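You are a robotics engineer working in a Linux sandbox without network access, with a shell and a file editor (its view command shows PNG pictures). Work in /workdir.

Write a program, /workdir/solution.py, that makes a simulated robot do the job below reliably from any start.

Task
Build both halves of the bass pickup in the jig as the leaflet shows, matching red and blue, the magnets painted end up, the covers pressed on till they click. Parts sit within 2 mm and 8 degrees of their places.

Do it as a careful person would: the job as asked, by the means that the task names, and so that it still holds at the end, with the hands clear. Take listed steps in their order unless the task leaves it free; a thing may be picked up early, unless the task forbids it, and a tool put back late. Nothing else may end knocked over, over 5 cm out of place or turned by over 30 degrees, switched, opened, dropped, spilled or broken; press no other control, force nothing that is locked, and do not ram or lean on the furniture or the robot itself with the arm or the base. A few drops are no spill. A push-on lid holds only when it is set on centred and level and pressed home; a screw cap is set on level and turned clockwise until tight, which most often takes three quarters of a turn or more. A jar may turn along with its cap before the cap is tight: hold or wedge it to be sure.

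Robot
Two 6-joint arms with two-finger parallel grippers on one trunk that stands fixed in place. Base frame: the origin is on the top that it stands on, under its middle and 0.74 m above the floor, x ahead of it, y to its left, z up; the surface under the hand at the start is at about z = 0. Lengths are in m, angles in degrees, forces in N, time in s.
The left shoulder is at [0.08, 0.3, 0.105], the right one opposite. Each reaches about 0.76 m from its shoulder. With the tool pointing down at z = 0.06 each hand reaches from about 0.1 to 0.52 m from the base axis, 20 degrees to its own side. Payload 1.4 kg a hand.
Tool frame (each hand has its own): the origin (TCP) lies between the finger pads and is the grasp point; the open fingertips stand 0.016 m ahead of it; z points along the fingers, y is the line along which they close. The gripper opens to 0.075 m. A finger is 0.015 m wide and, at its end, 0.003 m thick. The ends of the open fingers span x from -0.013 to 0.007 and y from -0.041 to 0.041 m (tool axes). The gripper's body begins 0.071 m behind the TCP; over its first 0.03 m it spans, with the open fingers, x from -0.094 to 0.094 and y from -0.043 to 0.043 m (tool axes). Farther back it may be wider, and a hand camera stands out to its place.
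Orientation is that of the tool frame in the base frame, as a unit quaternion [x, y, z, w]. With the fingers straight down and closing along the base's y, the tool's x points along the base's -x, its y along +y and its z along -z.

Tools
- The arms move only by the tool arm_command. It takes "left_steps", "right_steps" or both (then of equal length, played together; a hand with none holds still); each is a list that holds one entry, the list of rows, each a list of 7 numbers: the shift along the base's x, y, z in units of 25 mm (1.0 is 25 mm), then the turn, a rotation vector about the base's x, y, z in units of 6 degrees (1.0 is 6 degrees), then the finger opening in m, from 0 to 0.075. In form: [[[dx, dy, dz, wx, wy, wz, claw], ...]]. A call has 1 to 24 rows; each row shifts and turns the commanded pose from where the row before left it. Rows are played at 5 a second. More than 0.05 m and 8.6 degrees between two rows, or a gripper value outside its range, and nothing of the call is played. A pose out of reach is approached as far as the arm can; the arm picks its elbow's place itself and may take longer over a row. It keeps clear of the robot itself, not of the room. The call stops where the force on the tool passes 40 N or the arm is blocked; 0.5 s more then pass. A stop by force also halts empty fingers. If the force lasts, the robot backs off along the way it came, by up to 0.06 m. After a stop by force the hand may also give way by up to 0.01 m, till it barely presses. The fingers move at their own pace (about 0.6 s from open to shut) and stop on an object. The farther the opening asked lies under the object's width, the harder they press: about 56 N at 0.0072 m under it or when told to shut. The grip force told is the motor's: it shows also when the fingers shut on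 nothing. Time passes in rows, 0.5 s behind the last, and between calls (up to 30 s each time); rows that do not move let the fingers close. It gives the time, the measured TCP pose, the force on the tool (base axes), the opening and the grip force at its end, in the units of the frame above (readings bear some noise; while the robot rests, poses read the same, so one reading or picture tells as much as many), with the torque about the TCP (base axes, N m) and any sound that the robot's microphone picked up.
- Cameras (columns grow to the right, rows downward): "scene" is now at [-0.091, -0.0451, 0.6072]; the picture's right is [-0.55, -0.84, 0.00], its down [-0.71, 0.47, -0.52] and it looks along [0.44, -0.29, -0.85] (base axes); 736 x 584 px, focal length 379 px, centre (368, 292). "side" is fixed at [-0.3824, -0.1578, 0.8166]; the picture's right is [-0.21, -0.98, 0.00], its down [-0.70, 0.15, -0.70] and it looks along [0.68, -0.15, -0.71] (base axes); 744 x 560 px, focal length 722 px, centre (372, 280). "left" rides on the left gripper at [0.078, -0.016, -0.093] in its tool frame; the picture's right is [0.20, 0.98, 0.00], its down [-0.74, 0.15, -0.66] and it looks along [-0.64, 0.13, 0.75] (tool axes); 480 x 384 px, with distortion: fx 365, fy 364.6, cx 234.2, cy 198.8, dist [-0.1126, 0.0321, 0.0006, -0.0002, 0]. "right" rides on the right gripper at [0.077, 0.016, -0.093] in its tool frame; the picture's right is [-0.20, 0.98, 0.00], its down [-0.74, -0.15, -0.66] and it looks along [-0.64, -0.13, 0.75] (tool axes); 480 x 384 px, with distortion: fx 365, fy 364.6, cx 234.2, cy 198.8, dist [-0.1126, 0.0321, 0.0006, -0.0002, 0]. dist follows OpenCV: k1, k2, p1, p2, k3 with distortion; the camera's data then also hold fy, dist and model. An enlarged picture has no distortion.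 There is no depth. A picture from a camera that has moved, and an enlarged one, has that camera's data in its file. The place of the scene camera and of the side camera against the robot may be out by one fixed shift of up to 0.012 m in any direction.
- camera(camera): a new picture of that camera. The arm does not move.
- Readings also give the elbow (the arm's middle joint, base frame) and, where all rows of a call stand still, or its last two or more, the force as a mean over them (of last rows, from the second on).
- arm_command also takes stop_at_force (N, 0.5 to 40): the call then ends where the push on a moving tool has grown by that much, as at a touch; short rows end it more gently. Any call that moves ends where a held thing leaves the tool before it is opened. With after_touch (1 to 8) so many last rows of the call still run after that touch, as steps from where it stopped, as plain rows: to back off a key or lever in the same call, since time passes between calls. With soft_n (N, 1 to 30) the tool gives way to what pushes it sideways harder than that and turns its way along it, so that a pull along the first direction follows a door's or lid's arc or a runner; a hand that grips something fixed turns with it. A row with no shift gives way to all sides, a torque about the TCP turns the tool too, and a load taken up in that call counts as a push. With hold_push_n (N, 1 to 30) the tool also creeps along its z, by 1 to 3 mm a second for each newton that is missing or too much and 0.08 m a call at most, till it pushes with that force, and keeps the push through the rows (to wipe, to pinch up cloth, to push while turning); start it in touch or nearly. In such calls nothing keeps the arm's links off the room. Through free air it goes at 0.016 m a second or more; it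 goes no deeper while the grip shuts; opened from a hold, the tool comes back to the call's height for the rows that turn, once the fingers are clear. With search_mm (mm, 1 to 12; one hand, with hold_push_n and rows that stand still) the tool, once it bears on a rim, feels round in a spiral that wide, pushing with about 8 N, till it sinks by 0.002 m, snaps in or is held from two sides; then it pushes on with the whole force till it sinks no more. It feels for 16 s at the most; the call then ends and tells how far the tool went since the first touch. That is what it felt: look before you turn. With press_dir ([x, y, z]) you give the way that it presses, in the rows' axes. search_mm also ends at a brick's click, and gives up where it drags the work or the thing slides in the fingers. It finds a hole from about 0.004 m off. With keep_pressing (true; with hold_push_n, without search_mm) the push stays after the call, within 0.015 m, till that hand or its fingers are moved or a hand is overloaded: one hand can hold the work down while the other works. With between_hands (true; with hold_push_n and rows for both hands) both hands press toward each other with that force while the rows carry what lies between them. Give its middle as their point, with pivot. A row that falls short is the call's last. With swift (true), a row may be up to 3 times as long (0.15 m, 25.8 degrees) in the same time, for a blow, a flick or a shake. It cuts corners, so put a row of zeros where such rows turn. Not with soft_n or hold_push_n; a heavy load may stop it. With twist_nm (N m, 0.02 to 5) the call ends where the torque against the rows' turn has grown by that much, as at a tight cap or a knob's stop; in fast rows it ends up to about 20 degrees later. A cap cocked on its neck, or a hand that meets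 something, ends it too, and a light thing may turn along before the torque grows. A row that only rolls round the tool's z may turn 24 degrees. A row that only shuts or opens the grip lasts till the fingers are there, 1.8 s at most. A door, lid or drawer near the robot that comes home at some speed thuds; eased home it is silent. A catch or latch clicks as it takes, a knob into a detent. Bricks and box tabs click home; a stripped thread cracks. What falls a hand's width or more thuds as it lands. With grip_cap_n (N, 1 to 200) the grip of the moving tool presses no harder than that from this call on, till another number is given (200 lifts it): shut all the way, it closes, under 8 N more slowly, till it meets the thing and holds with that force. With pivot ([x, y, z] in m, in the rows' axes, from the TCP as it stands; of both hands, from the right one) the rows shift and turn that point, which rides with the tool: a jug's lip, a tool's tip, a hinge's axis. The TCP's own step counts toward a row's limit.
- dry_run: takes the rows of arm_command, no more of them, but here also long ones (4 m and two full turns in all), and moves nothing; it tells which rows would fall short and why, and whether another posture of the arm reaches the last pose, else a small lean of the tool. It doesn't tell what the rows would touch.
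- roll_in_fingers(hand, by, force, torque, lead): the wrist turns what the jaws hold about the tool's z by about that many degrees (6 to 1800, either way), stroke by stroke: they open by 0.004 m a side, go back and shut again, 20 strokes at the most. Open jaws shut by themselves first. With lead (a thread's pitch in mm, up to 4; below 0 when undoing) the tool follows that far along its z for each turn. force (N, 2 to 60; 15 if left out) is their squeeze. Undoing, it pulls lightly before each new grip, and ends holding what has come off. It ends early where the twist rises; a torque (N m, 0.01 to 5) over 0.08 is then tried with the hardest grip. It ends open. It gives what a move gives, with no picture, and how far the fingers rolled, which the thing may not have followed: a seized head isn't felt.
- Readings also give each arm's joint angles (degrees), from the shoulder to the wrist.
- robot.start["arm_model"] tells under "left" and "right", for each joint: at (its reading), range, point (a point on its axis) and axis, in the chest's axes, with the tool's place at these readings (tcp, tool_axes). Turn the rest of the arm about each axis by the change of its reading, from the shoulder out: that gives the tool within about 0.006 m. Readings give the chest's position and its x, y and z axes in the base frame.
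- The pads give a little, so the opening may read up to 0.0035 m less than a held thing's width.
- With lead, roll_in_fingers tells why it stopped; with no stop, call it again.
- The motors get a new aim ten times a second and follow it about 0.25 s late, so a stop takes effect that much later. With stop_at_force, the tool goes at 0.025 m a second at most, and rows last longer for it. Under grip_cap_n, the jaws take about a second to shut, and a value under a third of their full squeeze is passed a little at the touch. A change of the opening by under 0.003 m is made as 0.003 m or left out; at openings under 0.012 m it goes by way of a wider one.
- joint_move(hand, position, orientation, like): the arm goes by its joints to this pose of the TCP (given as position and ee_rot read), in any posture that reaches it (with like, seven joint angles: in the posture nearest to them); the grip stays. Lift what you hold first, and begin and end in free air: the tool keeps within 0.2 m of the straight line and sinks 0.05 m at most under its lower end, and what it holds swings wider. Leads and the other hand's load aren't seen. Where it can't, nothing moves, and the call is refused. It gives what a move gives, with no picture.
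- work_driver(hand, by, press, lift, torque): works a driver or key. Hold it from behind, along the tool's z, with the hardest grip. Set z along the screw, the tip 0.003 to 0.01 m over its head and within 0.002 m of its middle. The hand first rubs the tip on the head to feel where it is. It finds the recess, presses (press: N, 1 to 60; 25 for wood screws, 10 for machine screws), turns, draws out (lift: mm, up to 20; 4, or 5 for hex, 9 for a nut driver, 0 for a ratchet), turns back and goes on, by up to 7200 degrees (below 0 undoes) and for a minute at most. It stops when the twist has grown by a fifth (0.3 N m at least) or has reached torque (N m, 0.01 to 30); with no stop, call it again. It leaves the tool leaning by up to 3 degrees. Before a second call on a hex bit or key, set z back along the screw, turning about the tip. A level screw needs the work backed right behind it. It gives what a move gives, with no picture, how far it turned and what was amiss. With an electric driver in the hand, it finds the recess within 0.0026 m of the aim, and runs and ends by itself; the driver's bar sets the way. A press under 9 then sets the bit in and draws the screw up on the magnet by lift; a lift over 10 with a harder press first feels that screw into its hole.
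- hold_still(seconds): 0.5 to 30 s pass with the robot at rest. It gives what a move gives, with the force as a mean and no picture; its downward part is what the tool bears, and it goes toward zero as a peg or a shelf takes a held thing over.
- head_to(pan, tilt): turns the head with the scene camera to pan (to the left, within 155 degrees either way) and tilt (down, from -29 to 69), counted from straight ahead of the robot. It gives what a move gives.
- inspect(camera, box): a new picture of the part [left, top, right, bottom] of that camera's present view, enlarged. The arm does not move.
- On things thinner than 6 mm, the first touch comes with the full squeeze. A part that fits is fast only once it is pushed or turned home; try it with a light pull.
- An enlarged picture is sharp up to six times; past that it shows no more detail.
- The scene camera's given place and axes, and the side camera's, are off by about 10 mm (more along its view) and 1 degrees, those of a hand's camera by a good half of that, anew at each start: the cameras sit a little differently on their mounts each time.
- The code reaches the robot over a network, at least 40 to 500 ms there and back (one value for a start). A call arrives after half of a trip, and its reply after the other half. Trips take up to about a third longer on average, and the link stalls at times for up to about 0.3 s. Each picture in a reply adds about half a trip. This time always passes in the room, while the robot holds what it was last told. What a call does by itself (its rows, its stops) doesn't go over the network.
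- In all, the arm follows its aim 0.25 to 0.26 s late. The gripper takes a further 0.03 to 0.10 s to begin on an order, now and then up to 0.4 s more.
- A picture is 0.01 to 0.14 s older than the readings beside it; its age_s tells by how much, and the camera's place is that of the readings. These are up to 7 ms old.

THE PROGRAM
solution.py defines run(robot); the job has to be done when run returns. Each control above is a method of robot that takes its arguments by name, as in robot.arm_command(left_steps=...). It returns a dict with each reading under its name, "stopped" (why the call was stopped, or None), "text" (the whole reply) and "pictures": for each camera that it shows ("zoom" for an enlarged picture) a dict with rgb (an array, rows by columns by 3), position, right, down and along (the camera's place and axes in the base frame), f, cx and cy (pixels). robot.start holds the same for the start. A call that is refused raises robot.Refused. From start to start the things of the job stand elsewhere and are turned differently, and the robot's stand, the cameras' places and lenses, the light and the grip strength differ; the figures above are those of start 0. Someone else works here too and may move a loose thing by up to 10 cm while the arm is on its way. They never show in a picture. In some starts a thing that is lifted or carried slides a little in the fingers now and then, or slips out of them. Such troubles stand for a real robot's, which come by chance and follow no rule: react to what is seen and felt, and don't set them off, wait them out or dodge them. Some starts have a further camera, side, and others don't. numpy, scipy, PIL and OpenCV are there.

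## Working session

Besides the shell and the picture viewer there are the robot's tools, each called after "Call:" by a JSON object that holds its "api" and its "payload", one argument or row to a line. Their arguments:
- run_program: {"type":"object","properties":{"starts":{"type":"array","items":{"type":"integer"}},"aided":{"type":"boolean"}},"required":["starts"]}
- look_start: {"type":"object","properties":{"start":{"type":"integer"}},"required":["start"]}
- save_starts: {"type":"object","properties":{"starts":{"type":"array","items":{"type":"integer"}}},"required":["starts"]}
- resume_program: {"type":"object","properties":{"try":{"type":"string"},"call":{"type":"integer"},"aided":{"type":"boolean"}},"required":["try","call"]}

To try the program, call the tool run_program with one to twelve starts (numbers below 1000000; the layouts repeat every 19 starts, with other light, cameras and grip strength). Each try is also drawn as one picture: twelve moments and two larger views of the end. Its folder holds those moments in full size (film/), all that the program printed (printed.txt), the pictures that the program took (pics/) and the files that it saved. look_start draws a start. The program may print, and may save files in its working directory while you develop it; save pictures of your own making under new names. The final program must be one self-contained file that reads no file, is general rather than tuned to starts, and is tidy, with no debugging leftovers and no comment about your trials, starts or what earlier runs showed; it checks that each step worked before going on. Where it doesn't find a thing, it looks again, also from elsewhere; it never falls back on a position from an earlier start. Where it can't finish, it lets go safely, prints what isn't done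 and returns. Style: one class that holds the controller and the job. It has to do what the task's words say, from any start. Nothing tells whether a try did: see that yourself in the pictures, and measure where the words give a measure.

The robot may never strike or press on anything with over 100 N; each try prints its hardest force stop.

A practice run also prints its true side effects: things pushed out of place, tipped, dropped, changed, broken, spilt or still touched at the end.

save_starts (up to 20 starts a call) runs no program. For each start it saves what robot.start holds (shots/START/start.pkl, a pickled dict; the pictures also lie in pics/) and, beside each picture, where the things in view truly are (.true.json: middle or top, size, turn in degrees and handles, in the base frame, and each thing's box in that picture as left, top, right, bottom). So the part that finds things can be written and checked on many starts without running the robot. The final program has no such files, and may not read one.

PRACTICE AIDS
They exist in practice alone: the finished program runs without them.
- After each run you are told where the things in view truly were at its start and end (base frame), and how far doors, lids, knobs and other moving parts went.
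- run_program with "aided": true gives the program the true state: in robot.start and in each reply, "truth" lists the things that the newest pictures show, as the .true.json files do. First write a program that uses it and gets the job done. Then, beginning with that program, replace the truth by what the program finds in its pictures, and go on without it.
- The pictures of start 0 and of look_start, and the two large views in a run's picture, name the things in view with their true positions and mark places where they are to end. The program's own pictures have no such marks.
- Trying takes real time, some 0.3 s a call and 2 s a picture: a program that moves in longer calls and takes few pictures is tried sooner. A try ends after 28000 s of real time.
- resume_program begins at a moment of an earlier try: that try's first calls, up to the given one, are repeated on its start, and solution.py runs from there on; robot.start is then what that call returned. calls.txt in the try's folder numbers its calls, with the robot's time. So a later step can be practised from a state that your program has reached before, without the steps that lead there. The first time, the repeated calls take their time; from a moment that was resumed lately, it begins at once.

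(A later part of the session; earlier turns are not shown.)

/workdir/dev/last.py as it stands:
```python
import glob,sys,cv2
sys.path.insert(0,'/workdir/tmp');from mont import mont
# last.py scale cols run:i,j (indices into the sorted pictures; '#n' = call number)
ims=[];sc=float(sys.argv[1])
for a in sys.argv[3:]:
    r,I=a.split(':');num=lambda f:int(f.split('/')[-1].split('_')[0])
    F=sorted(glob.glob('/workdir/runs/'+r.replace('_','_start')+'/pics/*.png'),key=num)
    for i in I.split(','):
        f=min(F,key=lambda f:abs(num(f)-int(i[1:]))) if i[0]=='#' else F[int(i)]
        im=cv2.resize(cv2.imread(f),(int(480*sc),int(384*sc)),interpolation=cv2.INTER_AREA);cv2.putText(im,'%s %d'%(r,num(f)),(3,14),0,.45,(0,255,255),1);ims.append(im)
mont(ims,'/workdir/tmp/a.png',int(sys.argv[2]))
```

```bash
cd /workdir && cat src/e_spot.py
```

```text
# ---------------------------------------------------------------- spotting things by their colour

CELL = 2.0
MAP_HEIGHT = 12.0
METAL_AREA = 8              # square millimetres of bare metal that tell of a magnet lying on a coil
SORTS = {("holder", None): ("brown", 2), ("cover", None): ("cream", 2), ("coil", "red"): ("red", 1),
         ("coil", "blue"): ("blue", 1), ("plate", None): ("brass", 2), ("magnet", "red"): ("red", 4),
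         ("magnet", "blue"): ("blue", 4)}       # kind and colour: shade and count
FLOORS = {"jig": JIG_TOP, "holder": 12.0, "plate": PLATE_FLOOR, "coil": 14.0, "cover": 12.0}


def colour_map(view):
    """The view as a map from above, its cells sorted by how their colour differs from the table's wood."""
    eye = view.pose[:3, 3]
    border = on_plane(view, np.mgrid[0:1:5j, 0:1:5j].reshape(2, -1).T * view.size, MAP_HEIGHT)[:, :2]
    low = np.max([border.min(axis=0), eye[:2] - 2 * eye[2], (-500, -1100)], axis=0)
    high = np.min([border.max(axis=0), eye[:2] + 2 * eye[2], (900, 1100)], axis=0)
    x, y = np.meshgrid(*(np.arange(a, b, CELL) for a, b in zip(low, high)))
    points = np.dstack([x, y, np.full_like(x, MAP_HEIGHT)])
    pixels = project(view, apply(inv(view.pose), points))
    seen = in_picture(view, pixels, 0)
    red, green, blue = np.moveaxis(np.log(sample(view.rgb, pixels) + 6), 2, 0)
    greener, bluer = green - red, blue - green
    woody = seen & (greener > -0.55) & (greener < -0.15) & (bluer > -0.9) & (bluer < -0.3) & (red > 4.2)
    usual = [np.median(channel[woody]) if woody.sum() > 0.05 * seen.sum() else value
             for channel, value in ((greener, -0.34), (bluer, -0.55), (green, 4.6))]
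    greener, bluer, lighter = greener - usual[0], bluer - usual[1], green - usual[2]
    woody = 1.0 * (seen & (np.abs(greener) < 0.12) & (np.abs(bluer) < 0.2))
    greener, bluer, lighter = (channel - cv2.blur(channel * woody, (90, 90)) / (cv2.blur(woody, (90, 90)) + 0.02)
                               for channel in (greener, bluer, lighter))
    masks = {"red": (greener < np.where(bluer > 0.1, -0.25, -0.45)) & (red > 3.8),
             "blue": (bluer > 0.7) & (greener + bluer > 1.15) & (blue > 3.7),
             "brass": (2 * greener - bluer > 0.16) & (greener > -0.2) & (np.hypot(greener, bluer) > 0.15),
             "cream": (greener > 0.17) & (bluer > 0.1) & (lighter > 0.25),
             "brown": (np.abs(greener) < 0.25) & (bluer > 0.06) & (bluer < 0.5) & (lighter < 0),
             "wood": (np.abs(greener) < 0.12) & (np.abs(bluer) < 0.2)}
    return SimpleNamespace(points=points, eye=eye,
                           masks={name: np.float32(mask & seen) for name, mask in masks.items()})


def patches(chart, shade, half_length, half_width, height):
    """Pose on the table and clearness of each patch of this shade and size."""
    reach = int((np.hypot(half_length, half_width) + 14) / CELL)
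    y, x = np.mgrid[-reach:reach + 1, -reach:reach + 1] * CELL
    turns, scores = np.arange(0, np.pi, np.pi / 18 if half_length > half_width else np.pi), []
    for turn in turns:
        beyond = np.maximum(np.abs(x * np.cos(turn) + y * np.sin(turn)) - half_length,
                            np.abs(y * np.cos(turn) - x * np.sin(turn)) - half_width)
        inside, around = beyond < 0, (beyond > 2) & (beyond < 9)
        scores.append(cv2.filter2D(chart.masks[shade], -1, inside / inside.sum() - 1.5 * around / around.sum()))
    best = cv2.blur(np.max(scores, axis=0), (3, 3)) * (cv2.blur(chart.masks["wood"], (70, 70)) > 0.1)
    result = []
    while best.max() > 0.3 and len(result) < 40:
        row, column = np.unravel_index(best.argmax(), best.shape)
        turn = turns[np.argmax([score[row, column] for score in scores])]
        result.append((pose(*at_height(chart.eye, chart.points[row, column], height)[:2], rz=turn), best.max()))
        cv2.circle(best, (int(column), int(row)), int((half_length + 6) / CELL), 0, -1)
    return result


def spot_jig(view, parts):
    """The pose of the jig with these parts on it, found from the red and the blue label, or None."""
    chart, fits = colour_map(view), []
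    reds, blues = (patches(chart, colour, 32, 9, JIG_TOP) for colour in NESTS)
    for red, blue in ((red[:2, 3], blue[:2, 3]) for red, _ in reds for blue, _ in blues):
        if 80 < norm(blue - red) < 112:
            guess = pose(*(red + blue) / 2, rz=np.arctan2(*(blue - red)[::-1])) @ pose(y=31)
            fits.append(fit_around(view, jig_edges, guess, [20, 20, 12, 1.2, 1.2, 6], (6, 4, 2, 1, 1),
                                   [body_of(part, guess) for part in parts]))
    best = max(fits, key=lambda fit: fit.merit, default=None)
    return best.pose if best and best.share > 0.6 else None


def spot_leaflet(view):
    """The pose of the leaflet's foot, found among the straight borders of the table's wood, or None."""
    chart, fits = colour_map(view), []
    wood = cv2.medianBlur(np.uint8(255 * chart.masks["wood"]), 9)
    border = cv2.morphologyEx(wood, cv2.MORPH_GRADIENT, np.ones((3, 3)))
    lines = cv2.HoughLinesP(border, 1, DEG, 70, minLineLength=200 / CELL, maxLineGap=40 / CELL)
    for line in () if lines is None else lines.reshape(-1, 2, 2):
        ends = at_height(chart.eye, chart.points[line[:, 1], line[:, 0]], 0)
        frame = pose(*ends.mean(axis=0), rz=np.arctan2(*(ends[1] - ends[0])[1::-1]))
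        frame = frame @ pose(rz=np.pi * (apply(inv(frame), chart.eye)[1] > 0))
        slack = norm(ends[1] - ends[0]) / 2 - LEAFLET[1, 0]
        fits += [fit_edges(view, leaflet_edges, frame @ pose(shift), [50, 50, 5, 1, 1, 8], (30, 20, 10, 5, 3))
                 for shift in (-slack, 0, slack)]
    best = max(fits, key=lambda fit: fit.merit, default=None)
    return best.pose if best and best.share > 0.45 else None


def fit_thing(view, thing, spread, doubt, blockers, rounds=2):
    """Fits a thing that lies within the doubt of its pose. spread: across, up (mm), lean and turn (degrees).

    Rims have parallel edges that a fit can mix up, so it is begun anew beside, before and behind its result.
    """
    across, up, tip, turn = spread
    roll, turn = 0.05 if thing.kind == "fallen magnet" else tip, 0.05 if thing.kind == "magnet" else turn
    spread, model = [across, across, up, roll, tip, turn], edges_of(thing)
    reaches = [doubt] + [reach for reach in (3, 2, 1.2, 0.7, 0.4, 0.3) if reach < doubt]
    best = fit_around(view, model, thing.pose, spread, reaches, blockers)
    sight = best.pose[:3, 3] - view.pose[:3, 3]
    shifts = [(0, 0), (-1.5, 0), (1.5, 0), (-3, 0), (3, 0), (0, -1.8), (0, 1.8)]
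    for _ in range(rounds if best.share > 0.3 else 0):
        guesses = [pose(*sight * scale) @ best.pose @ pose(*shift) for shift in shifts for scale in (0, -0.025, 0.025)]
        rival = max((fit_edges(view, model, guess, spread, (1.0, 0.6, 0.3), blockers, thing.pose) for guess in guesses),
                    key=lambda fit: fit.merit)
        if rival.merit < 1.04 * best.merit:
            break
        best = rival
    return best


def hole_is_empty(view, mouth, blockers):
    """Whether a coil's hole shows dark where a magnet's painted top would be seen; None if that is hidden."""
    eye = view.pose[:3, 3]
    spot = at_height(eye, apply(mouth, (0, 0, 2.5)), mouth[2, 3])
    points = np.vstack([spot + box(0.8, 0.8, 0, 0)[::2], apply(mouth, box(2, 9, 0, 0)[::2])])
    pixels = project(view, apply(inv(view.pose), points))
    colours = np.log(sample(view.rgb, pixels[None])[0] + 6)
    seen = in_picture(view, pixels) & ~hidden(points, blockers, eye)
    if seen[:4].all() and seen[4:].any():
        return bool(norm(colours[:4].mean(axis=0) - colours[4:][seen[4:]], axis=1).min() > 1.3)
    return None


def rests_on(point, support, margin=3):
    return (np.abs(apply(inv(support.pose), point)[:2]) < np.subtract(SIZES[support.kind][:2], margin)).all()


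def stood(eye, point, height, supports, kind):
    """Where the point truly lies that is seen there and is that high over the underside of a thing of this kind."""
    floors = [0.0]
    for support in supports:
        floor = support.pose[2, 3] + FLOORS.get(support.kind, 0) - 6 * ((kind, support.kind) == ("magnet", "holder"))
        if support.kind in FLOORS and rests_on(at_height(eye, point, floor + height), support):
            floors.append(floor)
    return at_height(eye, point, max(floors) + height)


def paint_near(view, point, colour):
    """The middle of the dab of that paint which is seen near the point."""
    points = apply(inv(view.pose), point) + np.mgrid[-24:25, -24:25, :1].T[0]
    paint = np.log(sample(view.rgb, project(view, points)) + 20) @ PAINT[colour]
    dab = (cv2.GaussianBlur(paint, (0, 0), 3) - cv2.GaussianBlur(paint, (0, 0), 7))[10:-10, 10:-10]
    return apply(view.pose, points[10:-10, 10:-10][np.unravel_index(dab.argmax(), dab.shape)])


def tumbles(view, thing, supports, dropped):
    """The other ways in which a thing that is seen there may lie, each with the spread for its fit."""
    eye, part = view.pose[:3, 3], sort_of(thing)[0]
    if part == "magnet":
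        paint = paint_near(view, apply(thing.pose, PAINT_MIDDLES[thing.kind]), thing.colour)
        lies = [*product(range(0, 360, 30), (0, 50)), (0, 90)] if dropped else [*product(range(0, 360, 30), [0])]
        for kind, middle in PAINT_MIDDLES.items():
            place = stood(eye, paint, middle[2], supports, kind)
            for turn, dip in np.radians([(0, 0)] if kind == "magnet" else lies):
                frame = pose(*place, rz=turn) @ pose(ry=dip) @ inv(pose(*middle))
                yield make_thing(kind, thing.colour, frame), (4, 2, 1 + 8 * np.sin(2 * dip), 20)
    elif part != "holder":
        top = SIZES[part][2]
        for rise, tip in product((4, 12), [(0, 0), (0, 0.25), (0, -0.25), *product((0.4, -0.4), (0, 0.2, -0.2))]):
            place = at_height(eye, apply(thing.pose, (0, 0, top)), thing.pose[2, 3] + top + rise)
            frame = pose(*place, rz=heading(thing.pose)) @ pose(0, 0, 0, *tip) @ pose(z=-top)
            yield make_thing(part, thing.colour, frame), (8, 8, 12, 10)


def likeness(view, magnet, colour, shifts):
    """For each shift of a magnet, how well its outline matches the view; zero where its paint does not."""
    def pixels(points):
        return project(view, apply(inv(view.pose), apply(magnet.pose, points) + shifts[:, None]))

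    def painted(middle, size):
        return np.log(sample(view.rgb, pixels(middle + box(size, size, -size, size))) + 20) @ PAINT[colour] > 0.35

    edges = edges_of(magnet)(apply(inv(magnet.pose), view.pose[:3, 3]))
    outline = pixels(edges[:, :3])
    along = (pixels(edges[:, :3] + edges[:, 3:6]) - outline).mean(axis=0)
    along *= 0.5 * norm(along, axis=1).max() / norm(along, axis=1, keepdims=True)
    ahead, across = (norm(sample(view.rgb, outline + step) - sample(view.rgb, outline - step), axis=2)
                     for step in (along, along[:, ::-1] * (-1, 1)))
    bare = magnet.kind == "magnet" or painted((-4, 0, 4), 1.5).mean(axis=1) < 0.3
    return (np.mean((across - ahead) / (across + ahead + 6), axis=1)
            * bare * painted(PAINT_MIDDLES[magnet.kind], 1.7).all(1))


def metal_on(view, coil, blockers):
    """The points of a coil's top, a millimetre apart, before which bare metal is seen."""
    points = apply(coil.pose, np.mgrid[-26:27, -10:11, 14:15].reshape(3, -1).T)
    pixels = project(view, apply(inv(view.pose), points))
    colours = np.log(sample(view.rgb, pixels[None])[0] + 20)
    pale = np.ptp(colours, axis=1) < 0.45 * np.median(np.ptp(colours, axis=1))
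    bright = colours.min(axis=1) > np.median(colours.min(axis=1)) + 0.25
    return points[pale & bright & in_picture(view, pixels) & ~hidden(points, blockers, view.pose[:3, 3], 2)]


def outline_guesses(view, ground, blockers):
    """How a magnet may stand or lie on a coil or label of its own colour, where only its outline shows."""
    a, b, height = np.add(SIZES[ground.kind], np.multiply((8, 8, 0), ground.kind == "label"))
    shifts = np.mgrid[-a:a:0.8, -b:b:0.8, :1].reshape(3, -1).T @ ground.pose[:3, :3].T
    for kind, turns, dips in (("magnet", [0], [0]), ("fallen magnet", range(0, 360, 15), [0, 0.3, -0.3])):
        magnets = [make_thing(kind, None, ground.pose @ pose(z=height, rz=turn * DEG)) for turn in turns]
        scores = np.array([likeness(view, magnet, ground.colour, shifts) for magnet in magnets])
        scores *= ~hidden(corners_of(magnets[0]).mean(axis=0) + shifts, blockers, view.pose[:3, 3])
        for _ in range(4):
            turn, place = np.unravel_index(scores.argmax(), scores.shape)
            scores[turn] *= norm(shifts - shifts[place], axis=1) > 3
            for dip in dips:
                yield make_thing(kind, None, pose(*shifts[place]) @ magnets[turn].pose @ pose(z=4, ry=dip) @ pose(z=-4))


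def metal_guesses(view, metal):
    """How a magnet may lie whose bare end is seen before these points. Either end may dip into a hole."""
    for dip, turn, back in product((0, 0.45, -0.45), range(0, 360, 20), (2, 5.5)):
        place = at_height(view.pose[:3, 3], np.median(metal, axis=0), metal[0, 2] + 5 + 5 * dip)
        yield make_thing("fallen magnet", None, pose(*place, rz=turn * DEG) @ pose(ry=dip) @ pose(back, 0, -4))


def fit_stray(view, ground, blockers):
    """The best fit of a magnet that has dropped on a coil or label, with its dip left out."""
    metal, fits = metal_on(view, ground, blockers) if ground.kind == "coil" else (), []
    certain = len(metal) > METAL_AREA
    for guess in metal_guesses(view, metal) if certain else outline_guesses(view, ground, blockers):
        fit = fit_thing(view, guess, (2.5, 1.5, 4, 10), 1.3 if certain else 1, blockers, rounds=0)
        alike = likeness(view, make_thing(guess.kind, None, fit.pose), ground.colour, np.zeros((1, 3)))[0] > 0
        fit.share = fit.share * np.sqrt(fit.in_sight) * (alike or 0.9 * certain) + 0.15 * certain
        fit.kind, fit.pose = guess.kind, levelled(fit.pose @ pose(z=4), corners_of(ground)[1, 2])
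        fits.append(fit)
    return max(fits, key=lambda fit: fit.share)


def spot_strays(view, colour, blockers, things):
    """Fits of the magnets that a close view shows on the coils and labels of their colour among these things."""
    fits = []
    for ground in (thing for thing in things if thing.colour == colour and thing.kind in ("coil", "label")):
        middle, frame = apply(inv(view.pose), ground.pose[:3, 3]), ground.pose
        if not (0 < 3 * middle[2] < view.focal[0] and in_picture(view, project(view, middle), -100)):
            continue
        if ground.kind == "coil":
            fit = fit_thing(view, ground, (6, 1.5, 0.5, 1), 4, blockers)
            if fit.share < 0.6:
                continue
            frame = fit.pose
        seated = [grown(body_of(thing, frame @ inv(ground.pose)), 0.5) for thing in things if thing.kind == "magnet"]
        fits.append(fit_stray(view, make_thing(ground.kind, colour, frame), blockers + seated))
    return [fit for fit in fits if fit.share > 0.62]


def fit_loose(view, thing, doubt, blockers, supports, dropped, sure=True):
    """Fits a loose thing as it is noted and, if that fits poorly, as it may have tumbled. The fit tells the kind.

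    Only a thing that has been dropped or is sure to be there is worth that. An outstretched hand may also be
    some millimetres higher or lower than it reads.
    """
    kind, spread = thing.kind, (2 * doubt, 2, 1.5, 8)
    fit = fit_thing(view, thing, spread, doubt, blockers)
    if lean(view.pose @ DOWN) > 70 * DEG:
        guesses = [make_thing(kind, thing.colour, raised(thing.pose, rise)) for rise in (-7, -3.5, 3.5, 7)]
        fit = max(fit, *(fit_thing(view, guess, spread, doubt, blockers) for guess in guesses),
                  key=lambda fit: fit.merit)
    if (sure or dropped) and fit.share < 0.75 and fit.in_sight > 0.4:
        rivals = [(fit_thing(view, rival, spread, 3, blockers, rounds=0), rival, spread)
                  for rival, spread in tumbles(view, make_thing(kind, thing.colour, fit.pose), supports, dropped)]
        for rough, rival, spread in sorted(rivals, key=lambda entry: entry[0].share - 0.1 * lean(entry[1].pose))[-1:]:
            rival.pose = rough.pose
            fine = fit_thing(view, rival, spread, 1, blockers)
            if fine.share > max(0.65, fit.share + 0.12):
                fit, kind = fine, rival.kind
    fit.kind, fit.pose = kind, fit.pose if lean(fit.pose) > (8 if "magnet" in kind else 4) * DEG else levelled(fit.pose)
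    return fit


def spot_things(view, blockers, known, fixed, lost):
    """The loose things in a view. They may rest on known or fixed things, and a lost sort may have tumbled."""
    strays = spot_strays(view, lost[1], blockers, fixed) if lost and lost[0] == "magnet" else ()
    chart, things = colour_map(view), [make_thing(fit.kind, lost[1], fit.pose, fit.share + 0.8) for fit in strays]
    for (kind, colour), (shade, count) in SORTS.items():
        if list(map(sort_of, fixed)).count((kind, colour)) == count:
            continue
        height, small, dropped = SIZES[kind][2], kind == "magnet", (kind, colour) == lost
        for guess, score in patches(chart, shade, *SIZES[kind]):
            supports = [other for other in (*things, *known, *fixed) if small or other.kind == "jig"]
            top = stood(chart.eye, apply(guess, (0, 0, height)), height, supports, kind)[None]
            taken = [body_of(other) for other in things if not small or other.colour == colour]
            taken += [body_of(other) for other in fixed
                      if (other.colour == colour if colour else kind in (other.kind, "holder"))]
            taken += [body_of(other) for other in known
                      if (kind, other.kind) == ("plate", "cover") and other.trust > 1.4]
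            if hidden(top, blockers, chart.eye)[0] or hidden(at_height(chart.eye, top, 0), taken, chart.eye, 2)[0]:
                continue
            guess[:3, 3] = top[0] - (0, 0, height)
            fit = fit_loose(view, make_thing(kind, colour, guess), 2.5 if small else 4,
                            blockers, supports, dropped, False)
            if fit.share > max(0.55, 1.15 - score) and fit.in_sight > 0.4:
                if fit.kind == kind and abs(fit.pose[2, 3] - guess[2, 3]) < 4 and lean(fit.pose) < DEG:
                    fit.pose[2, 3] = guess[2, 3]
                things.append(make_thing(fit.kind, colour, fit.pose, fit.share + score))
    return things
```

```bash
cd /workdir && python3 dev/last.py 0.8 3 '037_1915:#425,#442,#445,#446,#450,#451,#490,#491,#553'
```

```text
(no output)
```

View /workdir/tmp/a.png

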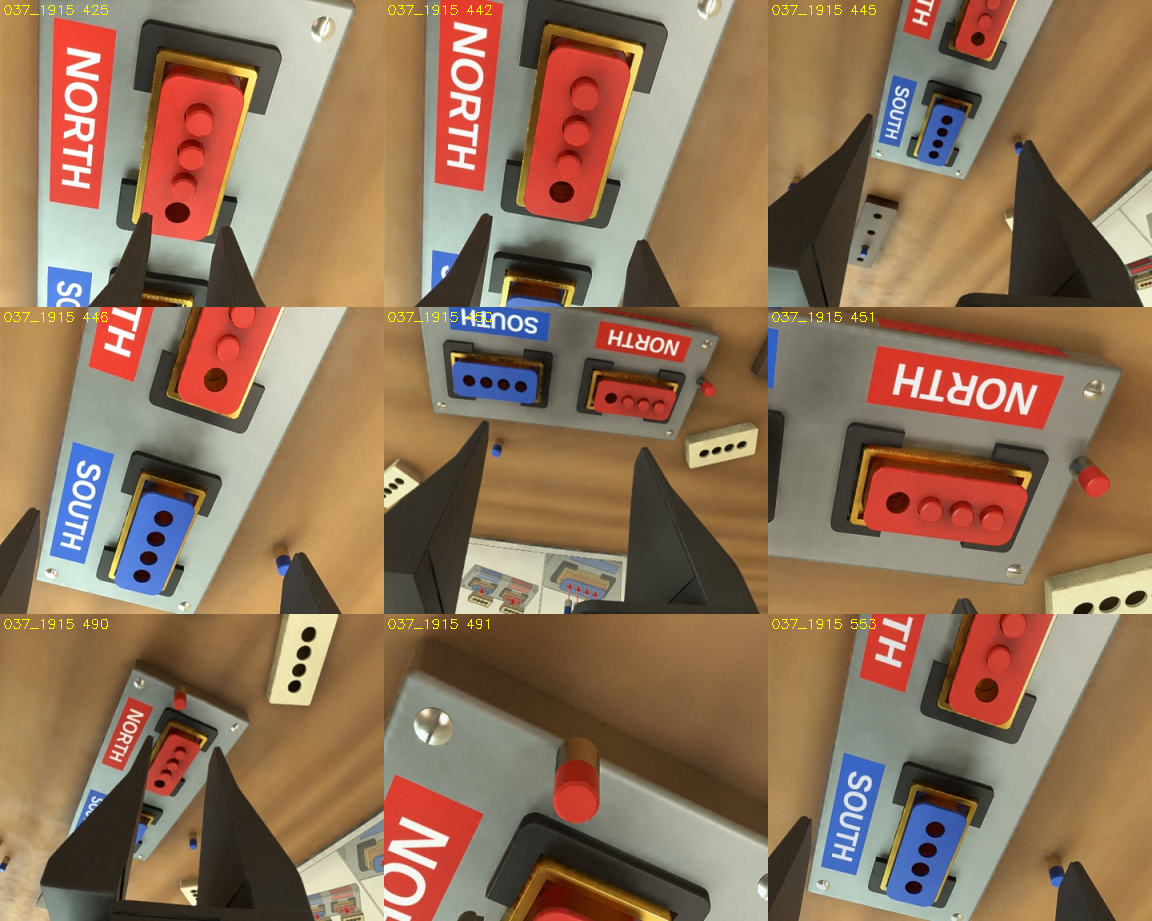

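```bash
cd /workdir && cat src/a_geometry.py | sed -n 1,102p && sed -n 1,160p src/b_edges.py
```

```text
"""Builds both halves of the split bass pickup in its jig.

Lengths are in millimetres and angles in radians, except at the calls to the robot.
Poses are 4x4 matrices. A part's frame lies in the middle of its underside, x along its length.
"""
import heapq
import re
from contextlib import suppress
from itertools import islice, product
from types import SimpleNamespace

import cv2
import numpy as np
from scipy.optimize import least_squares
from scipy.spatial import ConvexHull
from scipy.spatial.transform import Rotation

DEG = np.pi / 180
LEVER = np.array([1, 1, 1, 200, 200, 200])      # weighs turns against shifts
inv = np.linalg.inv
norm = np.linalg.norm


# ---------------------------------------------------------------- geometry

def pose(x=0.0, y=0.0, z=0.0, rx=0.0, ry=0.0, rz=0.0):
    """The pose with this position and rotation vector."""
    result = np.eye(4)
    result[:3, :3] = cv2.Rodrigues(np.array([rx, ry, rz], float))[0]
    result[:3, 3] = x, y, z
    return result


def coordinates(frame):
    """Position and rotation vector of a pose."""
    r = frame[:3, :3]
    skew = np.array([r[2, 1] - r[1, 2], r[0, 2] - r[2, 0], r[1, 0] - r[0, 1]]) / 2
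    sine, cosine = norm(skew), (np.trace(r) - 1) / 2
    if cosine < -0.9:
        return np.r_[frame[:3, 3], Rotation.from_matrix(r).as_rotvec()]
    return np.r_[frame[:3, 3], skew * np.arctan2(sine, cosine) / max(sine, 1e-15)]


def apply(frame, points):
    return np.asarray(points, float) @ frame[:3, :3].T + frame[:3, 3]


def raised(frame, height):
    return pose(z=height) @ frame


def heading(frame):
    return np.arctan2(frame[1, 0], frame[0, 0])


def levelled(frame, height=None):
    return pose(*frame[:2, 3], frame[2, 3] if height is None else height, rz=heading(frame))


def lean(frame):
    """Angle between the frame's z and the vertical."""
    return np.arccos(np.clip(frame[2, 2], -1, 1))


def apart(frame, other):
    """How far two poses lie apart, their turn counted in."""
    return norm(coordinates(inv(frame) @ other) * LEVER)


def at_height(eye, point, height):
    """The point at that height on the same line of sight."""
    return eye + (point - eye) * (eye[2] - height) / (eye[2] - point[..., 2:])


def wrap(angle, period=2 * np.pi):
    return (angle + period / 2) % period - period / 2


def box(half_x, half_y, low, high):
    return np.array([(x, y, z) for x in (-half_x, half_x) for y in (-half_y, half_y) for z in (low, high)], float)


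def planes(corners):
    """The bounding planes (outward normal, offset) of a convex body."""
    return np.unique(ConvexHull(corners).equations.round(6), axis=0)


def outside(body, points):
    """How far at least each point lies outside a convex body given by its planes."""
    return (points @ body[:, :-1].T + body[:, -1]).max(axis=-1)


def hidden(points, bodies, eye=np.zeros(3), margin=0.5):
    """Which points lie, for the eye, in or behind one of the convex bodies."""
    result = np.zeros(len(points), bool)
    for body in bodies:
        slope = (points - eye) @ body[:, :3].T
        crossing = (margin - body[:, 3] - body[:, :3] @ eye) / np.where(slope == 0, 1e-9, slope)
        enter = np.where(slope < 0, crossing, 0).max(axis=1)
        leave = np.where(slope >= 0, crossing, 1).min(axis=1)
        result |= enter < np.minimum(leave, 1)
    return result


# ---------------------------------------------------------------- fitting edge models to pictures
# An edge model has a row for each sample: point, tangent (the inside lies to its left as the
# camera sees it), the colour direction in which the inside differs (zeros for any) and the
# farthest that it may be sought without being mistaken for a neighbouring edge.

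ANY = np.zeros(3)
DARK = np.array([-0.58, -0.58, -0.58])
REDDER = np.array([0.75, -0.6, -0.15])
BLUER = np.array([-0.65, -0.1, 0.75])


def make_view(picture):
    """A picture with its lens data and the camera pose that the robot reports."""
    axes = np.array([picture["right"], picture["down"], picture["along"]]).T
    rgb = np.asarray(picture["rgb"], np.float32)
    return SimpleNamespace(
        rgb=cv2.GaussianBlur(rgb, (0, 0), 0.8),
        size=np.array(rgb.shape[1::-1]),
        focal=np.array([picture["f"], picture.get("fy", picture["f"])]),
        centre=np.array([picture["cx"], picture["cy"]]) - 0.5,
        dist=np.array(picture.get("dist", np.zeros(5)), float),
        pose=pose(*np.array(picture["position"]) * 1000, *Rotation.from_matrix(axes).as_rotvec()))


def project(view, points):
    """Pixels of points in the camera frame."""
    depth = np.maximum(points[..., 2], 1.0)
    x, y = np.clip(points[..., 0] / depth, -9, 9), np.clip(points[..., 1] / depth, -9, 9)
    if view.dist.any():
        k1, k2, p1, p2, k3 = view.dist
        r = np.minimum(x * x + y * y, 2.0)
        gain = 1 + r * (k1 + r * (k2 + r * k3))
        x, y = x * gain + 2 * p1 * x * y + p2 * (r + 2 * x * x), y * gain + 2 * p2 * x * y + p1 * (r + 2 * y * y)
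    return np.stack([x, y], axis=-1) * view.focal + view.centre


def rays(view, pixels):
    """Directions (camera frame, depth 1) of pixels."""
    flat = (np.reshape(pixels, (-1, 1, 2)) - view.centre) / view.focal
    flat = cv2.undistortPoints(flat, np.eye(3), view.dist)[:, 0]
    return np.c_[flat, np.ones(len(flat))]


def on_plane(view, pixels, height):
    """Where the pixels' rays meet the level plane at that height."""
    along = rays(view, pixels) @ view.pose[:3, :3].T
    return view.pose[:3, 3] + along * (height - view.pose[2, 3]) / np.minimum(along[:, 2:], -1e-3)


def in_picture(view, pixels, border=4):
    return ((pixels > border) & (pixels < view.size - 1 - border)).all(axis=-1)


def sample(image, pixels):
    pixels = np.asarray(pixels, np.float32)
    return cv2.remap(image, pixels[..., 0], pixels[..., 1], cv2.INTER_LINEAR, borderMode=cv2.BORDER_REPLICATE)


def line_edge(start, end, count, colour=ANY, reach=np.inf):
    start, end = np.array(start, float), np.array(end, float)
    points = np.linspace(start, end, count + 2)[1:-1]
    return np.c_[points, np.tile(np.r_[(end - start) / norm(end - start), colour, reach], (count, 1))]


def circle_edge(x, radius, z, colour, count=24, reach=np.inf):
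    angle = (np.arange(count) + 0.5) * 2 * np.pi / count
    c, s = np.cos(angle), np.sin(angle)
    return np.c_[x + radius * c, radius * s, np.full(count, z), -s, c, np.tile([0, *colour, reach], (count, 1))]


def rectangle_edge(a, b, z, colour, corner=0.0, spacing=2.0, reach=np.inf):
    """The straight sides of a rectangle with half sizes a, b and rounded corners."""
    c, d = a - corner, b - corner
    sides = (((-c, -b), (c, -b), c), ((a, -d), (a, d), d), ((c, b), (-c, b), c), ((-a, d), (-a, -d), d))
    return np.vstack([line_edge((*p, z), (*q, z), int(2 * half / spacing), colour, reach) for p, q, half in sides])


def moved(edges, frame):
    return np.c_[apply(frame, edges[:, :3]), edges[:, 3:6] @ frame[:3, :3].T, edges[:, 6:]]


def facing(edges, eye):
    """Cosine between the line of sight and the upright wall under each sample of a level edge."""
    sight = eye - edges[:, :3]
    return (sight[:, 0] * edges[:, 4] - sight[:, 1] * edges[:, 3]) / norm(sight, axis=1)


def silhouette(top_edges, foot, eye):
    """The outline of an upright prism: its foot where the wall faces the eye, else its top."""
    result = top_edges.copy()
    result[facing(top_edges, eye) > 0, 2] = foot
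    return result


def find_edges(view, edges, reach):
    """Seeks each sample (camera frame) across its edge: pixel found, normal, and the contrast there."""
    pixels = project(view, edges[:, :3])
    along = project(view, edges[:, :3] + 0.1 * edges[:, 3:6]) - pixels
    along /= norm(along, axis=1, keepdims=True) + 1e-12
    across = np.c_[-along[:, 1], along[:, 0]]
    steps = np.arange(-reach - 2, reach + 3)
    line = pixels[:, None] + across[:, None] * steps[:, None]
    profile = sum(sample(view.rgb, line + shift * along[:, None]) for shift in (-1.5, 0, 1.5)) / 3
    change = (profile[:, :-2] - profile[:, 2:]) / 2
    colour = edges[:, None, 6:9]
    score = np.where(colour.any(axis=2), (change * colour).sum(axis=2), norm(change, axis=2))
    middle = score[:, 1:-1]
    peaks = middle * ((middle >= score[:, :-2]) & (middle > score[:, 2:])) * np.exp(-0.5 * (steps[2:-2] / reach) ** 2)
    rows, best = np.arange(len(edges)), peaks.argmax(axis=1)
    before, at, after = (score[rows, best + i] for i in range(3))
    offset = steps[2:-2][best] + np.clip(0.5 * (before - after) / np.minimum(before - 2 * at + after, -1e-6), -1, 1)
    return pixels + across * offset[:, None], across, peaks[rows, best]


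def fit_edges(view, model, guess, spread, reaches, blockers=(), anchor=None):
    """Fits a thing's pose to a view.

    model(eye) gives the edges, spread how far each of the thing's six coordinates (mm, degrees)
    may lie from the anchor (the guess, unless given), reaches the search distance of each round,
    blockers the bodies that hide edges. The result has the pose, the share of the samples that
    are in sight, the share of those that are matched, and its merit against other fits.
    """
    frame, anchor = guess, guess if anchor is None else anchor
    prior = np.diag((np.array(spread) * np.repeat([1, DEG], 3)) ** -2.0)
    into_camera, eye = inv(view.pose), view.pose[:3, 3]
    for reach in reaches:
        every = model(apply(inv(frame), eye))
        seen = apply(into_camera @ frame, every[:, :3])
        scale = view.focal[0] / max(np.median(seen[:, 2]), 50)
        pixel_reach = int(np.clip(reach * scale, 2, 40))
        edges = every[in_picture(view, project(view, seen)) & (every[:, 9] * scale >= pixel_reach)
                      & ~hidden(apply(frame, every[:, :3]), blockers, eye)]
        if len(edges) < 8:
            return SimpleNamespace(pose=guess, in_sight=0.0, share=0.0, merit=0.0)
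        pixels, across, contrast = find_edges(view, moved(edges, into_camera @ frame), pixel_reach)
        found, noise = contrast > 1.2, np.hypot(0.6, 0.1 * scale)

        def misses(points):
            return ((project(view, apply(into_camera @ frame, points)) - pixels) * across).sum(axis=-1)

        miss = misses(edges[:, :3])
        slope = (misses(edges[:, :3] + 1e-5 * np.eye(3)[:, None]) - miss).T / 1e-5
        slope = np.c_[slope, np.cross(edges[:, :3], slope)]
        for step in range(4):
            width = max(0.7 * pixel_reach * 0.7 ** step, noise)
            weight = found * np.tanh(contrast / 3) / (width * (1 + (miss / width) ** 2)) ** 2 * min(1, 60 / len(edges))
            pull = slope.T @ (weight * miss) + prior @ coordinates(inv(anchor) @ frame)
            frame = frame @ pose(*-np.linalg.solve(slope.T @ (slope * weight[:, None]) + prior, pull))
            miss = misses(edges[:, :3])
    share = np.mean(np.tanh(contrast / 3) * found * (np.abs(miss) < 1.6 * noise))
    return SimpleNamespace(pose=frame, in_sight=len(edges) / len(every), share=share, merit=share ** 2 * len(edges))


def fit_around(view, model, guess, spread, reaches, blockers=()):
    """The best of several fits that begin a first reach apart."""
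    steps = (0, -reaches[0], reaches[0])
    return max((fit_edges(view, model, guess @ pose(x, y), spread, reaches, blockers, guess)
                for x in steps for y in steps), key=lambda fit: fit.merit)
```

```bash
cd /workdir && cat src/o_plan.py && cat dev/hooks.py && ls dev
```

```text
    # ------------------------------------------------------------ planning

    def tall_obstacles(self, arm):
        """The robot's other parts, the leaflet and the wall behind it, each with a margin."""
        other = self.arms[arm is self.arms[0]]
        bodies = [grown(body, 4) for body in self.trunk] + [grown(planes(balls_at(other, PARKED, 75)[:, :3]), 45)]
        if self.leaflet is not None:
            bodies += [planes(apply(self.leaflet, LEAFLET_ZONE)),
                       planes(apply(self.leaflet @ pose(y=700), box(2000, 500, -500, 1500)))]
        return bodies

    def obstacles(self, arm, without=None):
        return (self.tall_obstacles(arm) + bracket_bodies(self.jig)
                + [body_of(thing) for thing in self.fixed_things() + self.loose if thing is not without])

    def room_at(self, arm, tool, gap, obstacles, lift=CARRY_HEIGHT):
        """The clearance on the way down to a tool pose; none at all if the arm can't go that way."""
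        low = posture_for(arm, tool)
        path = None if low is None else rising_path(arm, low, lift)
        if path is None:
            return -np.inf
        balls = np.vstack([balls_at(arm, path[i], gap) for i in (0, 1, -1)])
        in_joints = min(np.abs(arm.limits.T + arm.offset - low).min(), low[2] - 20 * DEG) / DEG / 2
        return min(clearance(balls, obstacles), under_camera(arm, tool), in_joints)

    def room_for(self, plan, thing, obstacles, lift=CARRY_HEIGHT):
        """The clearance of a grasp. Where the thing seems to lie under the table's level, so does the table."""
        tool = raised(thing.pose, max(0, -thing.pose[2, 3])) @ plan.tool
        return self.room_at(plan.arm, tool, plan.opening, obstacles, lift)

    def approach(self, seat, hold, obstacles):
        """The pose in which a part that is held so goes best into its seat, or None."""
        turns = (0, 180, 20, -20, 160, -160) if seat.kind == "magnet" else (0, 180)
        options = []
        for turn in turns:
            goal = seat_pose(seat, self.jig) @ pose(rz=turn * DEG)
            room = self.room_at(self.builder, goal @ inv(hold), 45, obstacles, ENTRY_DEPTHS[seat.kind] + 25)
            options.append((min(room, 12) - (turn % 180 > 0), goal))
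        room, goal = max(options, key=lambda option: option[0])
        return goal if room > 3 else None

    def plans(self, thing, seat, arms):
        """The ways to take a thing, the best first. A direct one lets it go into the seat as it is held."""
        obstacles = {arm.name: self.obstacles(arm, thing) for arm in arms}
        tall, queue = self.tall_obstacles(self.builder), []
        for grasp in grasps(thing):
            for arm in arms:
                direct = grasp.use == "insert" and arm is self.builder and seat is not None
                cost = grasp.cost + RELAY_COST * (not direct) + 50 * (arm is not self.builder)
                plan = SimpleNamespace(**vars(grasp), kind=thing.kind, arm=arm, direct=direct)
                heapq.heappush(queue, (cost, len(queue), False, plan))
        while queue:
            cost, order, checked, plan = heapq.heappop(queue)
            if checked:
                yield plan
                continue
            tool, room = thing.pose @ plan.tool, self.room_for(plan, thing, obstacles[plan.arm.name])
            if room > -SQUEEZE:
                if plan.direct and self.approach(seat, plan.hold, tall) is None:
                    plan.direct, cost = False, cost + RELAY_COST
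                cost += 80 * sum(apart(tool, failed) < 45 for failed in self.shunned)
                heapq.heappush(queue, (cost + 100 / np.clip(room, 1, 15) + 100 * max(0, 1 - room), order, True, plan))

    def free_spots(self, arm, seat):
        """Poses in which the arm can set its load down so that the builder can take it well, the nearest first."""
        load, ease, obstacles, makeshifts = arm.load, eased(arm), self.obstacles(arm), []
        table = planes(np.vstack([self.tabletop, (0, 0), *(other.points[0, :2] for other in self.arms)]))
        places = np.mgrid[0:600:20, -700:700:20, 5:6].reshape(3, -1).T
        room = np.min([outside(body, places) for body in obstacles], axis=0) - SIZES[load.kind][0]
        reach = norm(places[:, :2] - self.builder.points[0, :2], axis=1)
        cost = (norm(places - self.tool(arm)[:3, 3], axis=1) / 10 + np.abs(reach - 300) / 5 - np.minimum(room, 45)
                + 3 * np.maximum(outside(table, places[:, :2]) + 25, 0))
        usable = (room > 15) & (reach > 170) & (reach < 430) & (outside(table, places[:, :2]) < 0)
        for x, y, _ in places[usable][np.argsort(cost[usable])][:100]:
            bearing = np.arctan2(y - arm.points[0, 1], x - arm.points[0, 0])
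            for turn in np.radians([0, 30, -30, 60, -60, 90, -90, 105, -105]):
                goal = pose(x, y, rz=bearing + turn - heading(inv(arm.hold) @ DOWN))
                if self.room_for_load(arm, goal @ ease) > 5:
                    plan = next(self.plans(make_thing(load.kind, load.colour, goal), seat, [self.builder]), None)
                    if plan and (plan.direct or plan.use == "stand up" or seat is None):
                        yield goal @ ease
                    elif plan:
                        makeshifts.append(goal @ ease)
        yield from makeshifts

    def room_for_load(self, arm, goal):
        """The clearance of the hand and its load when that is set down in this pose."""
        obstacles = self.obstacles(arm)
        return min(self.room_at(arm, goal @ inv(arm.hold), arm.gap + 16, obstacles),
                   clearance(carried(part_balls(arm.load.kind), raised(goal, 4)), obstacles) - 3)

    def routes(self, arm, goal):
        """Paths to a posture that keep clear of everything known, the shortest first."""
        start, obstacles = arm.angles, self.obstacles(arm)

        def room(angles):
            balls = balls_at(arm, angles, max(arm.gap, arm.opening))
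            if arm.load is not None:
                balls = np.vstack([balls, carried(part_balls(arm.load.kind), tool_pose(arm, angles) @ arm.hold)])
            return clearance(balls, obstacles)

        def swung(posture, like):
            return np.r_[like[0], posture[1:5], like[5]]

        shapes = [posture_for(arm, pose(*arm.points[0, :2] + (radius, 0), height, ry=(90 - height) / 250) @ DOWN)
                  for radius, height in ((320, 90), (230, 90), (300, 150), (160, 130))]
        shapes = [shape for shape in shapes if shape is not None] + [PARKED]
        middle = (start + goal) / 2
        detours = [[]] + [[swung(shape, like)] for shape in shapes[:-1] for like in (middle, goal, start)]
        detours += [[swung(shape, start * roll), swung(shape, goal * roll)]
                    for shape in shapes for roll in (np.ones(6), np.arange(6) < 5)]
        least = min(room(start), room(goal))
        for needed in (min(8, least - 1), min(0, least - 3)):
            for stops in detours:
                path = [step for a, b in zip([start, *stops], [*stops, goal]) for step in level_path(arm, a, b)]
                if all(room(angles) > needed for angles in path):
                    yield path

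    def first_refused(self, arm, postures):
        """The index of the first of these postures that the robot would not reach, or None."""
        steps = [[row for row, _ in self.rows(arm, [angles - arm.offset for angles in postures], split=False)]]
        short = re.search(r"fall short: row (\d+)", self.robot.dry_run(**{arm.name + "_steps": steps})["text"])
        return int(short[1]) - 1 if short else None

    def travel(self, arm, tool, height=0.0, leeway=1.0):
        """Takes the tool to that height over a pose to which it can go down. Returns whether there was a way."""
        low = posture_for(arm, tool)
        up = None if low is None else rising_path(arm, low, height)
        for path in islice(self.routes(arm, up[-1]), 8) if up else ():
            samples = [path[i] for i in np.linspace(0, len(path) - 1, 13, endpoint=False).astype(int)]
            refused = self.first_refused(arm, samples + up[::-2] + postures_round(low, leeway))
            if refused is None:
                self.move(arm, path)
                return True
            if refused >= len(samples) - 1:
                break
        return False

    def park(self, arm):
        if not is_parked(arm):
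            path = None if self.jig is None else next(self.routes(arm, PARKED), None)
            self.move(arm, path or level_path(arm, arm.angles, PARKED))

    def engage(self, arm):
        """Gets an arm ready to work, with the other one out of its way."""
        self.park(self.arms[arm is self.arms[0]])
        if arm.sightings is None:
            self.calibrate(arm)


import pickle, time, traceback, sys
np.set_printoptions(precision=1,suppress=True,linewidth=200)
U=np.array([1,1,1,1/DEG,1/DEG,1/DEG])
_fit_edges,_fit_around=fit_edges,fit_around
QUIT=True;VERB=False;T0=time.time();LIMIT=3000
DEV=SimpleNamespace(depth=0,shares=[],me=None)
def _rec(view,model,f,blockers,guess):
    DEV.shares.append(f.share)
    if hasattr(view,'shot'):
        eye=view.pose[:3,3];P=apply(f.pose,model(apply(inv(f.pose),eye))[:,:3])
        view.shot['fits'].append(dict(pose=f.pose,guess=guess,share=f.share,px=project(view,apply(inv(view.pose),P[~hidden(P,blockers,eye)])).astype(np.float32)))
def fit_edges(view,model,guess,spread,reaches,blockers=(),anchor=None):
    f=_fit_edges(view,model,guess,spread,reaches,blockers,anchor)
    if not DEV.depth: _rec(view,model,f,blockers,guess)
    return f
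def fit_around(view,model,guess,spread,reaches,blockers=(),*a,**k):
    DEV.depth+=1;f=_fit_around(view,model,guess,spread,reaches,blockers,*a,**k);DEV.depth-=1
    if not DEV.depth: _rec(view,model,f,blockers,guess)
    return f
_fit_thing=fit_thing
def fit_thing(view,thing,spread,doubt,blockers,*a,**k):
    DEV.depth+=1;f=_fit_thing(view,thing,spread,doubt,blockers,*a,**k);DEV.depth-=1
    _rec(view,edges_of(thing),f,blockers,thing.pose);DEV.thing=f.share,coordinates(inv(thing.pose)@f.pose)*U;return f
class Spy:
    def __init__(s,r): s.r=r;s.start=r.start if r.start.get('t',9)<1 else pickle.load(open('/workdir/shots/%d/start.pkl'%START,'rb'));s.Refused=r.Refused;s.n=0;s.t=0;s.truth=None
    def __getattr__(s,name):
        def call(**k):
            if time.time()-T0>LIMIT: raise RuntimeError('dev time limit')
            s.n+=1;r=getattr(s.r,name)(**k);s.t=r.get('t',s.t)
            if r.get('pictures') and 'truth' in r: s.truth=r['truth']['things'] if isinstance(r['truth'],dict) else r['truth']
            if name in('arm_command','joint_move','hold_still'):
                for l in r['text'].split('\n'):
                    if not l.startswith(('t:','left_','right_','chest','head pan','left joints allow','right joints allow','stops so far')): DEV.me.log('TEXT',l[:300])
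            if name=='dry_run' and 'fall short' in r['text']: DEV.me.log('DRY',r['text'][:160].replace('\n','|').replace(' would fall short',''))
            return r
        return call
class Dev(PickupBuilder):
    shift=0
    def __init__(s,robot):
        DEV.me=s;s.shots=[];s.moves=[];s.states={};super().__init__(Spy(robot))
    def log(s,*a): print('%d/%.0f'%(s.robot.n,s.robot.t),*a)
    def tr(s,kind,p):
        L=[t for t in s.robot.truth or [] if t['name'].endswith(kind.split()[-1])]
        if not L: return ''
        t=min(L,key=lambda t:norm(np.array(t['centre'])*1000-p-s.shift));return 'true %s %s %s'%([round(x*1000) for x in (*t['centre'][:2],t['foot_top_z'][0],t['centre'][2]-t['size'][2]/2)],t['yaw'],t['tilt'])
    def look(s,arm,point=None,span=None):
        v=super().look(arm,point,span);tags=[f.name for f in traceback.extract_stack()[-6:-1] if f.name not in('look_at',)]
        v.shot=dict(n=s.robot.n,t=s.robot.t,tag=' '.join(dict.fromkeys(tags[-3:])),cam=v.pose,tool=s.tool(arm),gap=arm.gap,fits=[],truth=s.robot.truth,fingers=s.fingers(arm),load=arm.load and (arm.load.kind,arm.load.colour));s.shots.append(v.shot);return v
    def search(s,w=None):
        s.log('SEARCH');super().search(w)
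    def note(s,*a):
        k=len(s.loose);super().note(*a)
        if s.loose[k:]: s.log(' found',' '.join('%s%s(%.0f,%.0f,%.0f|%.1f)'%((t.colour or '_')[0],t.kind[:3],*t.pose[:3,3],t.trust) for t in s.loose[k:]))
    def sight_jig(s,arm):
        super().sight_jig(arm);s.log(' cal',arm.name,len(arm.sightings),'%.2f'%arm.mount_share,arm.offset/DEG,arm.shift,arm.mount[:3,3])
    def hover(s,thing,seat):
        p=super().hover(thing,seat);G=inv(p.hold)@DOWN;s.log(' hover',thing.kind,thing.pose[:3,3],p.arm.name,'direct' if p.direct else p.use.upper(),'tilt %.0f'%(lean(thing.pose@G)/DEG),'open',p.opening,'cost %.0f'%p.cost,'q',(p.arm.angles/DEG).round());return p
    def relocate(s,arm,thing,doubt):
        T=thing.pose
        try:
            super().relocate(arm,thing,doubt)
            if thing.kind=='coil' and s.robot.truth: s.shift=min((np.array(t['centre'])*1000-thing.pose[:3,3] for t in s.robot.truth),key=norm)*[1,1,0]
        finally: s.log('  reloc',*['%.2f'%f['share'] for f in s.shots[-1]['fits'][::max(1,len(s.shots[-1]['fits'])-1)]],coordinates(inv(T)@thing.pose)*U,thing.kind[:3],'z %.1f'%thing.pose[2,3],s.tr(thing.kind,T[:3,3]))
    def measure_hold(s,arm,view=None,*a,**k):
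        H=arm.hold
        try: return super().measure_hold(arm,view,*a,**k)
        finally:
            s.hs=DEV.shares[-1]
            if view is None: s.log('  hold %.2f'%s.hs,np.r_[arm.hold[:3,3]-H[:3,3],coordinates(arm.hold@inv(H))[3:]/DEG],'gap %.1f'%arm.gap)
    def measure_jig(s,arm,view,jig,new,thorough=False):
        J=super().measure_jig(arm,view,jig,new,thorough)
        if arm.load is not None:
            g=turned_like(new.kind,seat_pose(s.seat,J),new.pose);s.log('   m %.2f %.2f'%(s.hs,DEV.shares[-1]),coordinates(inv(g)@new.pose)*U,'F',arm.force,s.tr(new.kind,new.pose[:3,3]+[0,0,8]))
        return J
    def insert(s,seat):
        s.seat=seat;return super().insert(seat)
    def seated_part(s,seat,*a):
        p=None
        try: p=super().seated_part(seat,*a);return p
        finally: s.log('  CHECK',*(['%.2f'%f['share'] for f in s.shots[-1]['fits']]),'' if seat.kind=='magnet' else DEV.thing[1],p and coordinates(inv(seat_pose(seat,np.eye(4)))@p.pose)*U,s.tr(seat.kind,seat_pose(seat,s.jig)[:3,3]))
    def put_down(s,arm,seat):
        super().put_down(arm,seat);s.log(' put down',s.loose[-1].pose[:3,3])
    def play(s,arm,c,**k):
        if s.drop:
            rows=s.rows(arm,c);i=min(int(s.drop*(len(rows)-3)),21);s.drop=None;rows=rows[:i+3]
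            for r,_ in rows[i:]: r[6]=(arm.gap+9)/1000
            r=s.robot.arm_command(**{arm.name+'_steps':[[r for r,_ in rows]]});arm.command=rows[-1][1];s.take_reading(r)
            L,arm.load=arm.load,None;s.set_fingers(arm,0);arm.load=L;raise Setback('TEST drop row %d at %s'%(i,(inv(s.jig)@s.tool(arm))[:3,3]))
        r=super().play(arm,c,**k);s.moves and s.moves[-1]['plays'].append((c,arm.motors))
        if sys._getframe(1).f_code.co_name=='press': s.log('   press F',arm.force,s.tool(arm)[:3,3],'lean %.1f'%(lean(s.tool(arm)@DOWN)/DEG),'lead',(arm.command-arm.motors)/DEG)
        return r
    def nudge(s,arm,*a,**k):
        q=arm.angles;s.want=None;r=super().nudge(arm,*a,**k)
        if r and VERB: s.log('      n',*('%s'%(x[FINE_JOINTS]/DEG).round(2).tolist() for x in(s.want-q,arm.angles-q,arm.lag[1],arm.lag[-1])))
        return r
    def move(s,arm,path,*a,**k):
        s.want=path and path[-1];m=dict(n=s.robot.n,by=[f.name for f in traceback.extract_stack()[-7:-1]],arm=arm.name,q0=arm.angles,c0=arm.command,path=path,lag={k:v.copy() for k,v in arm.lag.items()},offset=arm.offset,plays=[]);s.moves.append(m)
        try: return super().move(arm,path,*a,**k)
        finally:
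            m['q1']=arm.angles
            if path:
                m['err']=e=s.tool(arm)[:3,3]-tool_pose(arm,path[-1])[:3,3]
                if norm(e)>7: s.log('    off',e,m['by'][-1])
    def install(s,kind,colour,half,*a):
        if s.pre: return s.pre.pop(0)
        s.log('INSTALL',kind,half);return super().install(kind,colour,half,*a)
    def travel(s,arm,tool,height=0.,*a):
        k=len(s.built)
        if s.robot.r.start.get('t',9)<1 and START>=DROPS and START<1000 and arm.load is not None and k not in s.tested and (k in(4+START%4,8+START//4%4) or k==[0,1,2,3,12,13][START%6]):
            s.tested.add(k);s.drop=RNG.uniform(.8 if 3<k<12 else .4,1)
        return super().travel(arm,tool,height,*a)
    drop=None
    tested=set()
    pre=()
    def work(s):
        now=s.robot.r.start
        if now.get('t',9)>1:
            k={946:12,959:13,961:0,965:13}[START];now=s.robot.hold_still(seconds=1)
            for arm in s.arms: arm.command=motor_angles(arm,now)
            for arm in s.arms: s.regain(arm);s.set_fingers(arm,75)
            N=lambda h,x,z:pose(*NESTS[h],JIG_TOP+z)@pose(x)
            s.built=([make_thing('plate',None,N(h,0,0)) for h in NESTS]+[make_thing('coil',h,N(h,0,3)) for h in NESTS]+[make_thing('magnet',h,N(h,x,3)) for h in NESTS for x in HOLES]+[make_thing('cover',None,N(h,0,8)) for h in NESTS])[:k]
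            s.pre=list(s.built);s.persist(s.prepare);s.prepare=lambda:None;s.outdated=True
            s.loose=[t for t in s.loose if t.trust>1.4]
        return s.run()
    def peek(s,arm,what):
        if s.robot.r.start.get('t',9)>1: s.look(arm);s.log('PEEK',what,s.tool(arm)[:3,3],s.tr('cover' if s.built else 'plate',s.tool(arm)[:3,3]))
    def set_fingers(s,arm,*a,**k):
        s.peek(arm,'before');r=super().set_fingers(arm,*a,**k);s.peek(arm,'fingers');return r
    def rise(s,arm,*a,**k):
        super().rise(arm,*a,**k);s.peek(arm,'risen')
    def recover(s):
        if s.robot.r.start.get('t',9)>1 and QUIT: raise RuntimeError('dev stop')
        super().recover()
    def touch_down(s,arm,*a):
        s.peek(arm,'touch')
        z=s.tool(arm)[2,3];n=s.robot.n;super().touch_down(arm,*a);s.log('  touch %d steps %.1f'%(s.robot.n-n,s.tool(arm)[2,3]-z),'F',arm.force,'lean %.0f'%(lean(s.tool(arm)@DOWN)/DEG),'load %.1f'%(lean(s.tool(arm)@arm.hold)/DEG) if arm.load else '')
import os
RNG=np.random.default_rng();DROPS=900;START=int(re.search(r"start(\d+)",os.getcwd()+"start0")[1])
def run(robot):
    e=Dev(robot);t=time.time()
    try: getattr(e,'work',e.build)()
    except Exception: print(traceback.format_exc())
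    e.log('END built',len(e.built),'real %.0f cpu %.0f'%(time.time()-t,time.process_time()))
    pickle.dump(e.moves,open('moves.pkl','wb'));pickle.dump(e.shots,open('shots.pkl','wb'));print(' '*3000)
bias.py
bias2.py
bias3.py
ed.py
ev.sh
hooks.py
kin0.py
last.py
lg.sh
lint.py
mk.sh
offline.py
probe.py
probe2.py
probe3.py
probe_an.py
probe_fit.py
replay.py
shots.py
slips.py
stuck.py
test_fallen.py
test_fallen2.py
test_metal.py
test_mount.py
test_plan.py
test_scan.py
test_spot.py
test_spots.py
test_stray2.py
test_turn.py
test_upturned.py
tilts.py
tools.py
tries.py
tries2.py
truemiss.py
view.py
vis0.py
zstat.py
```

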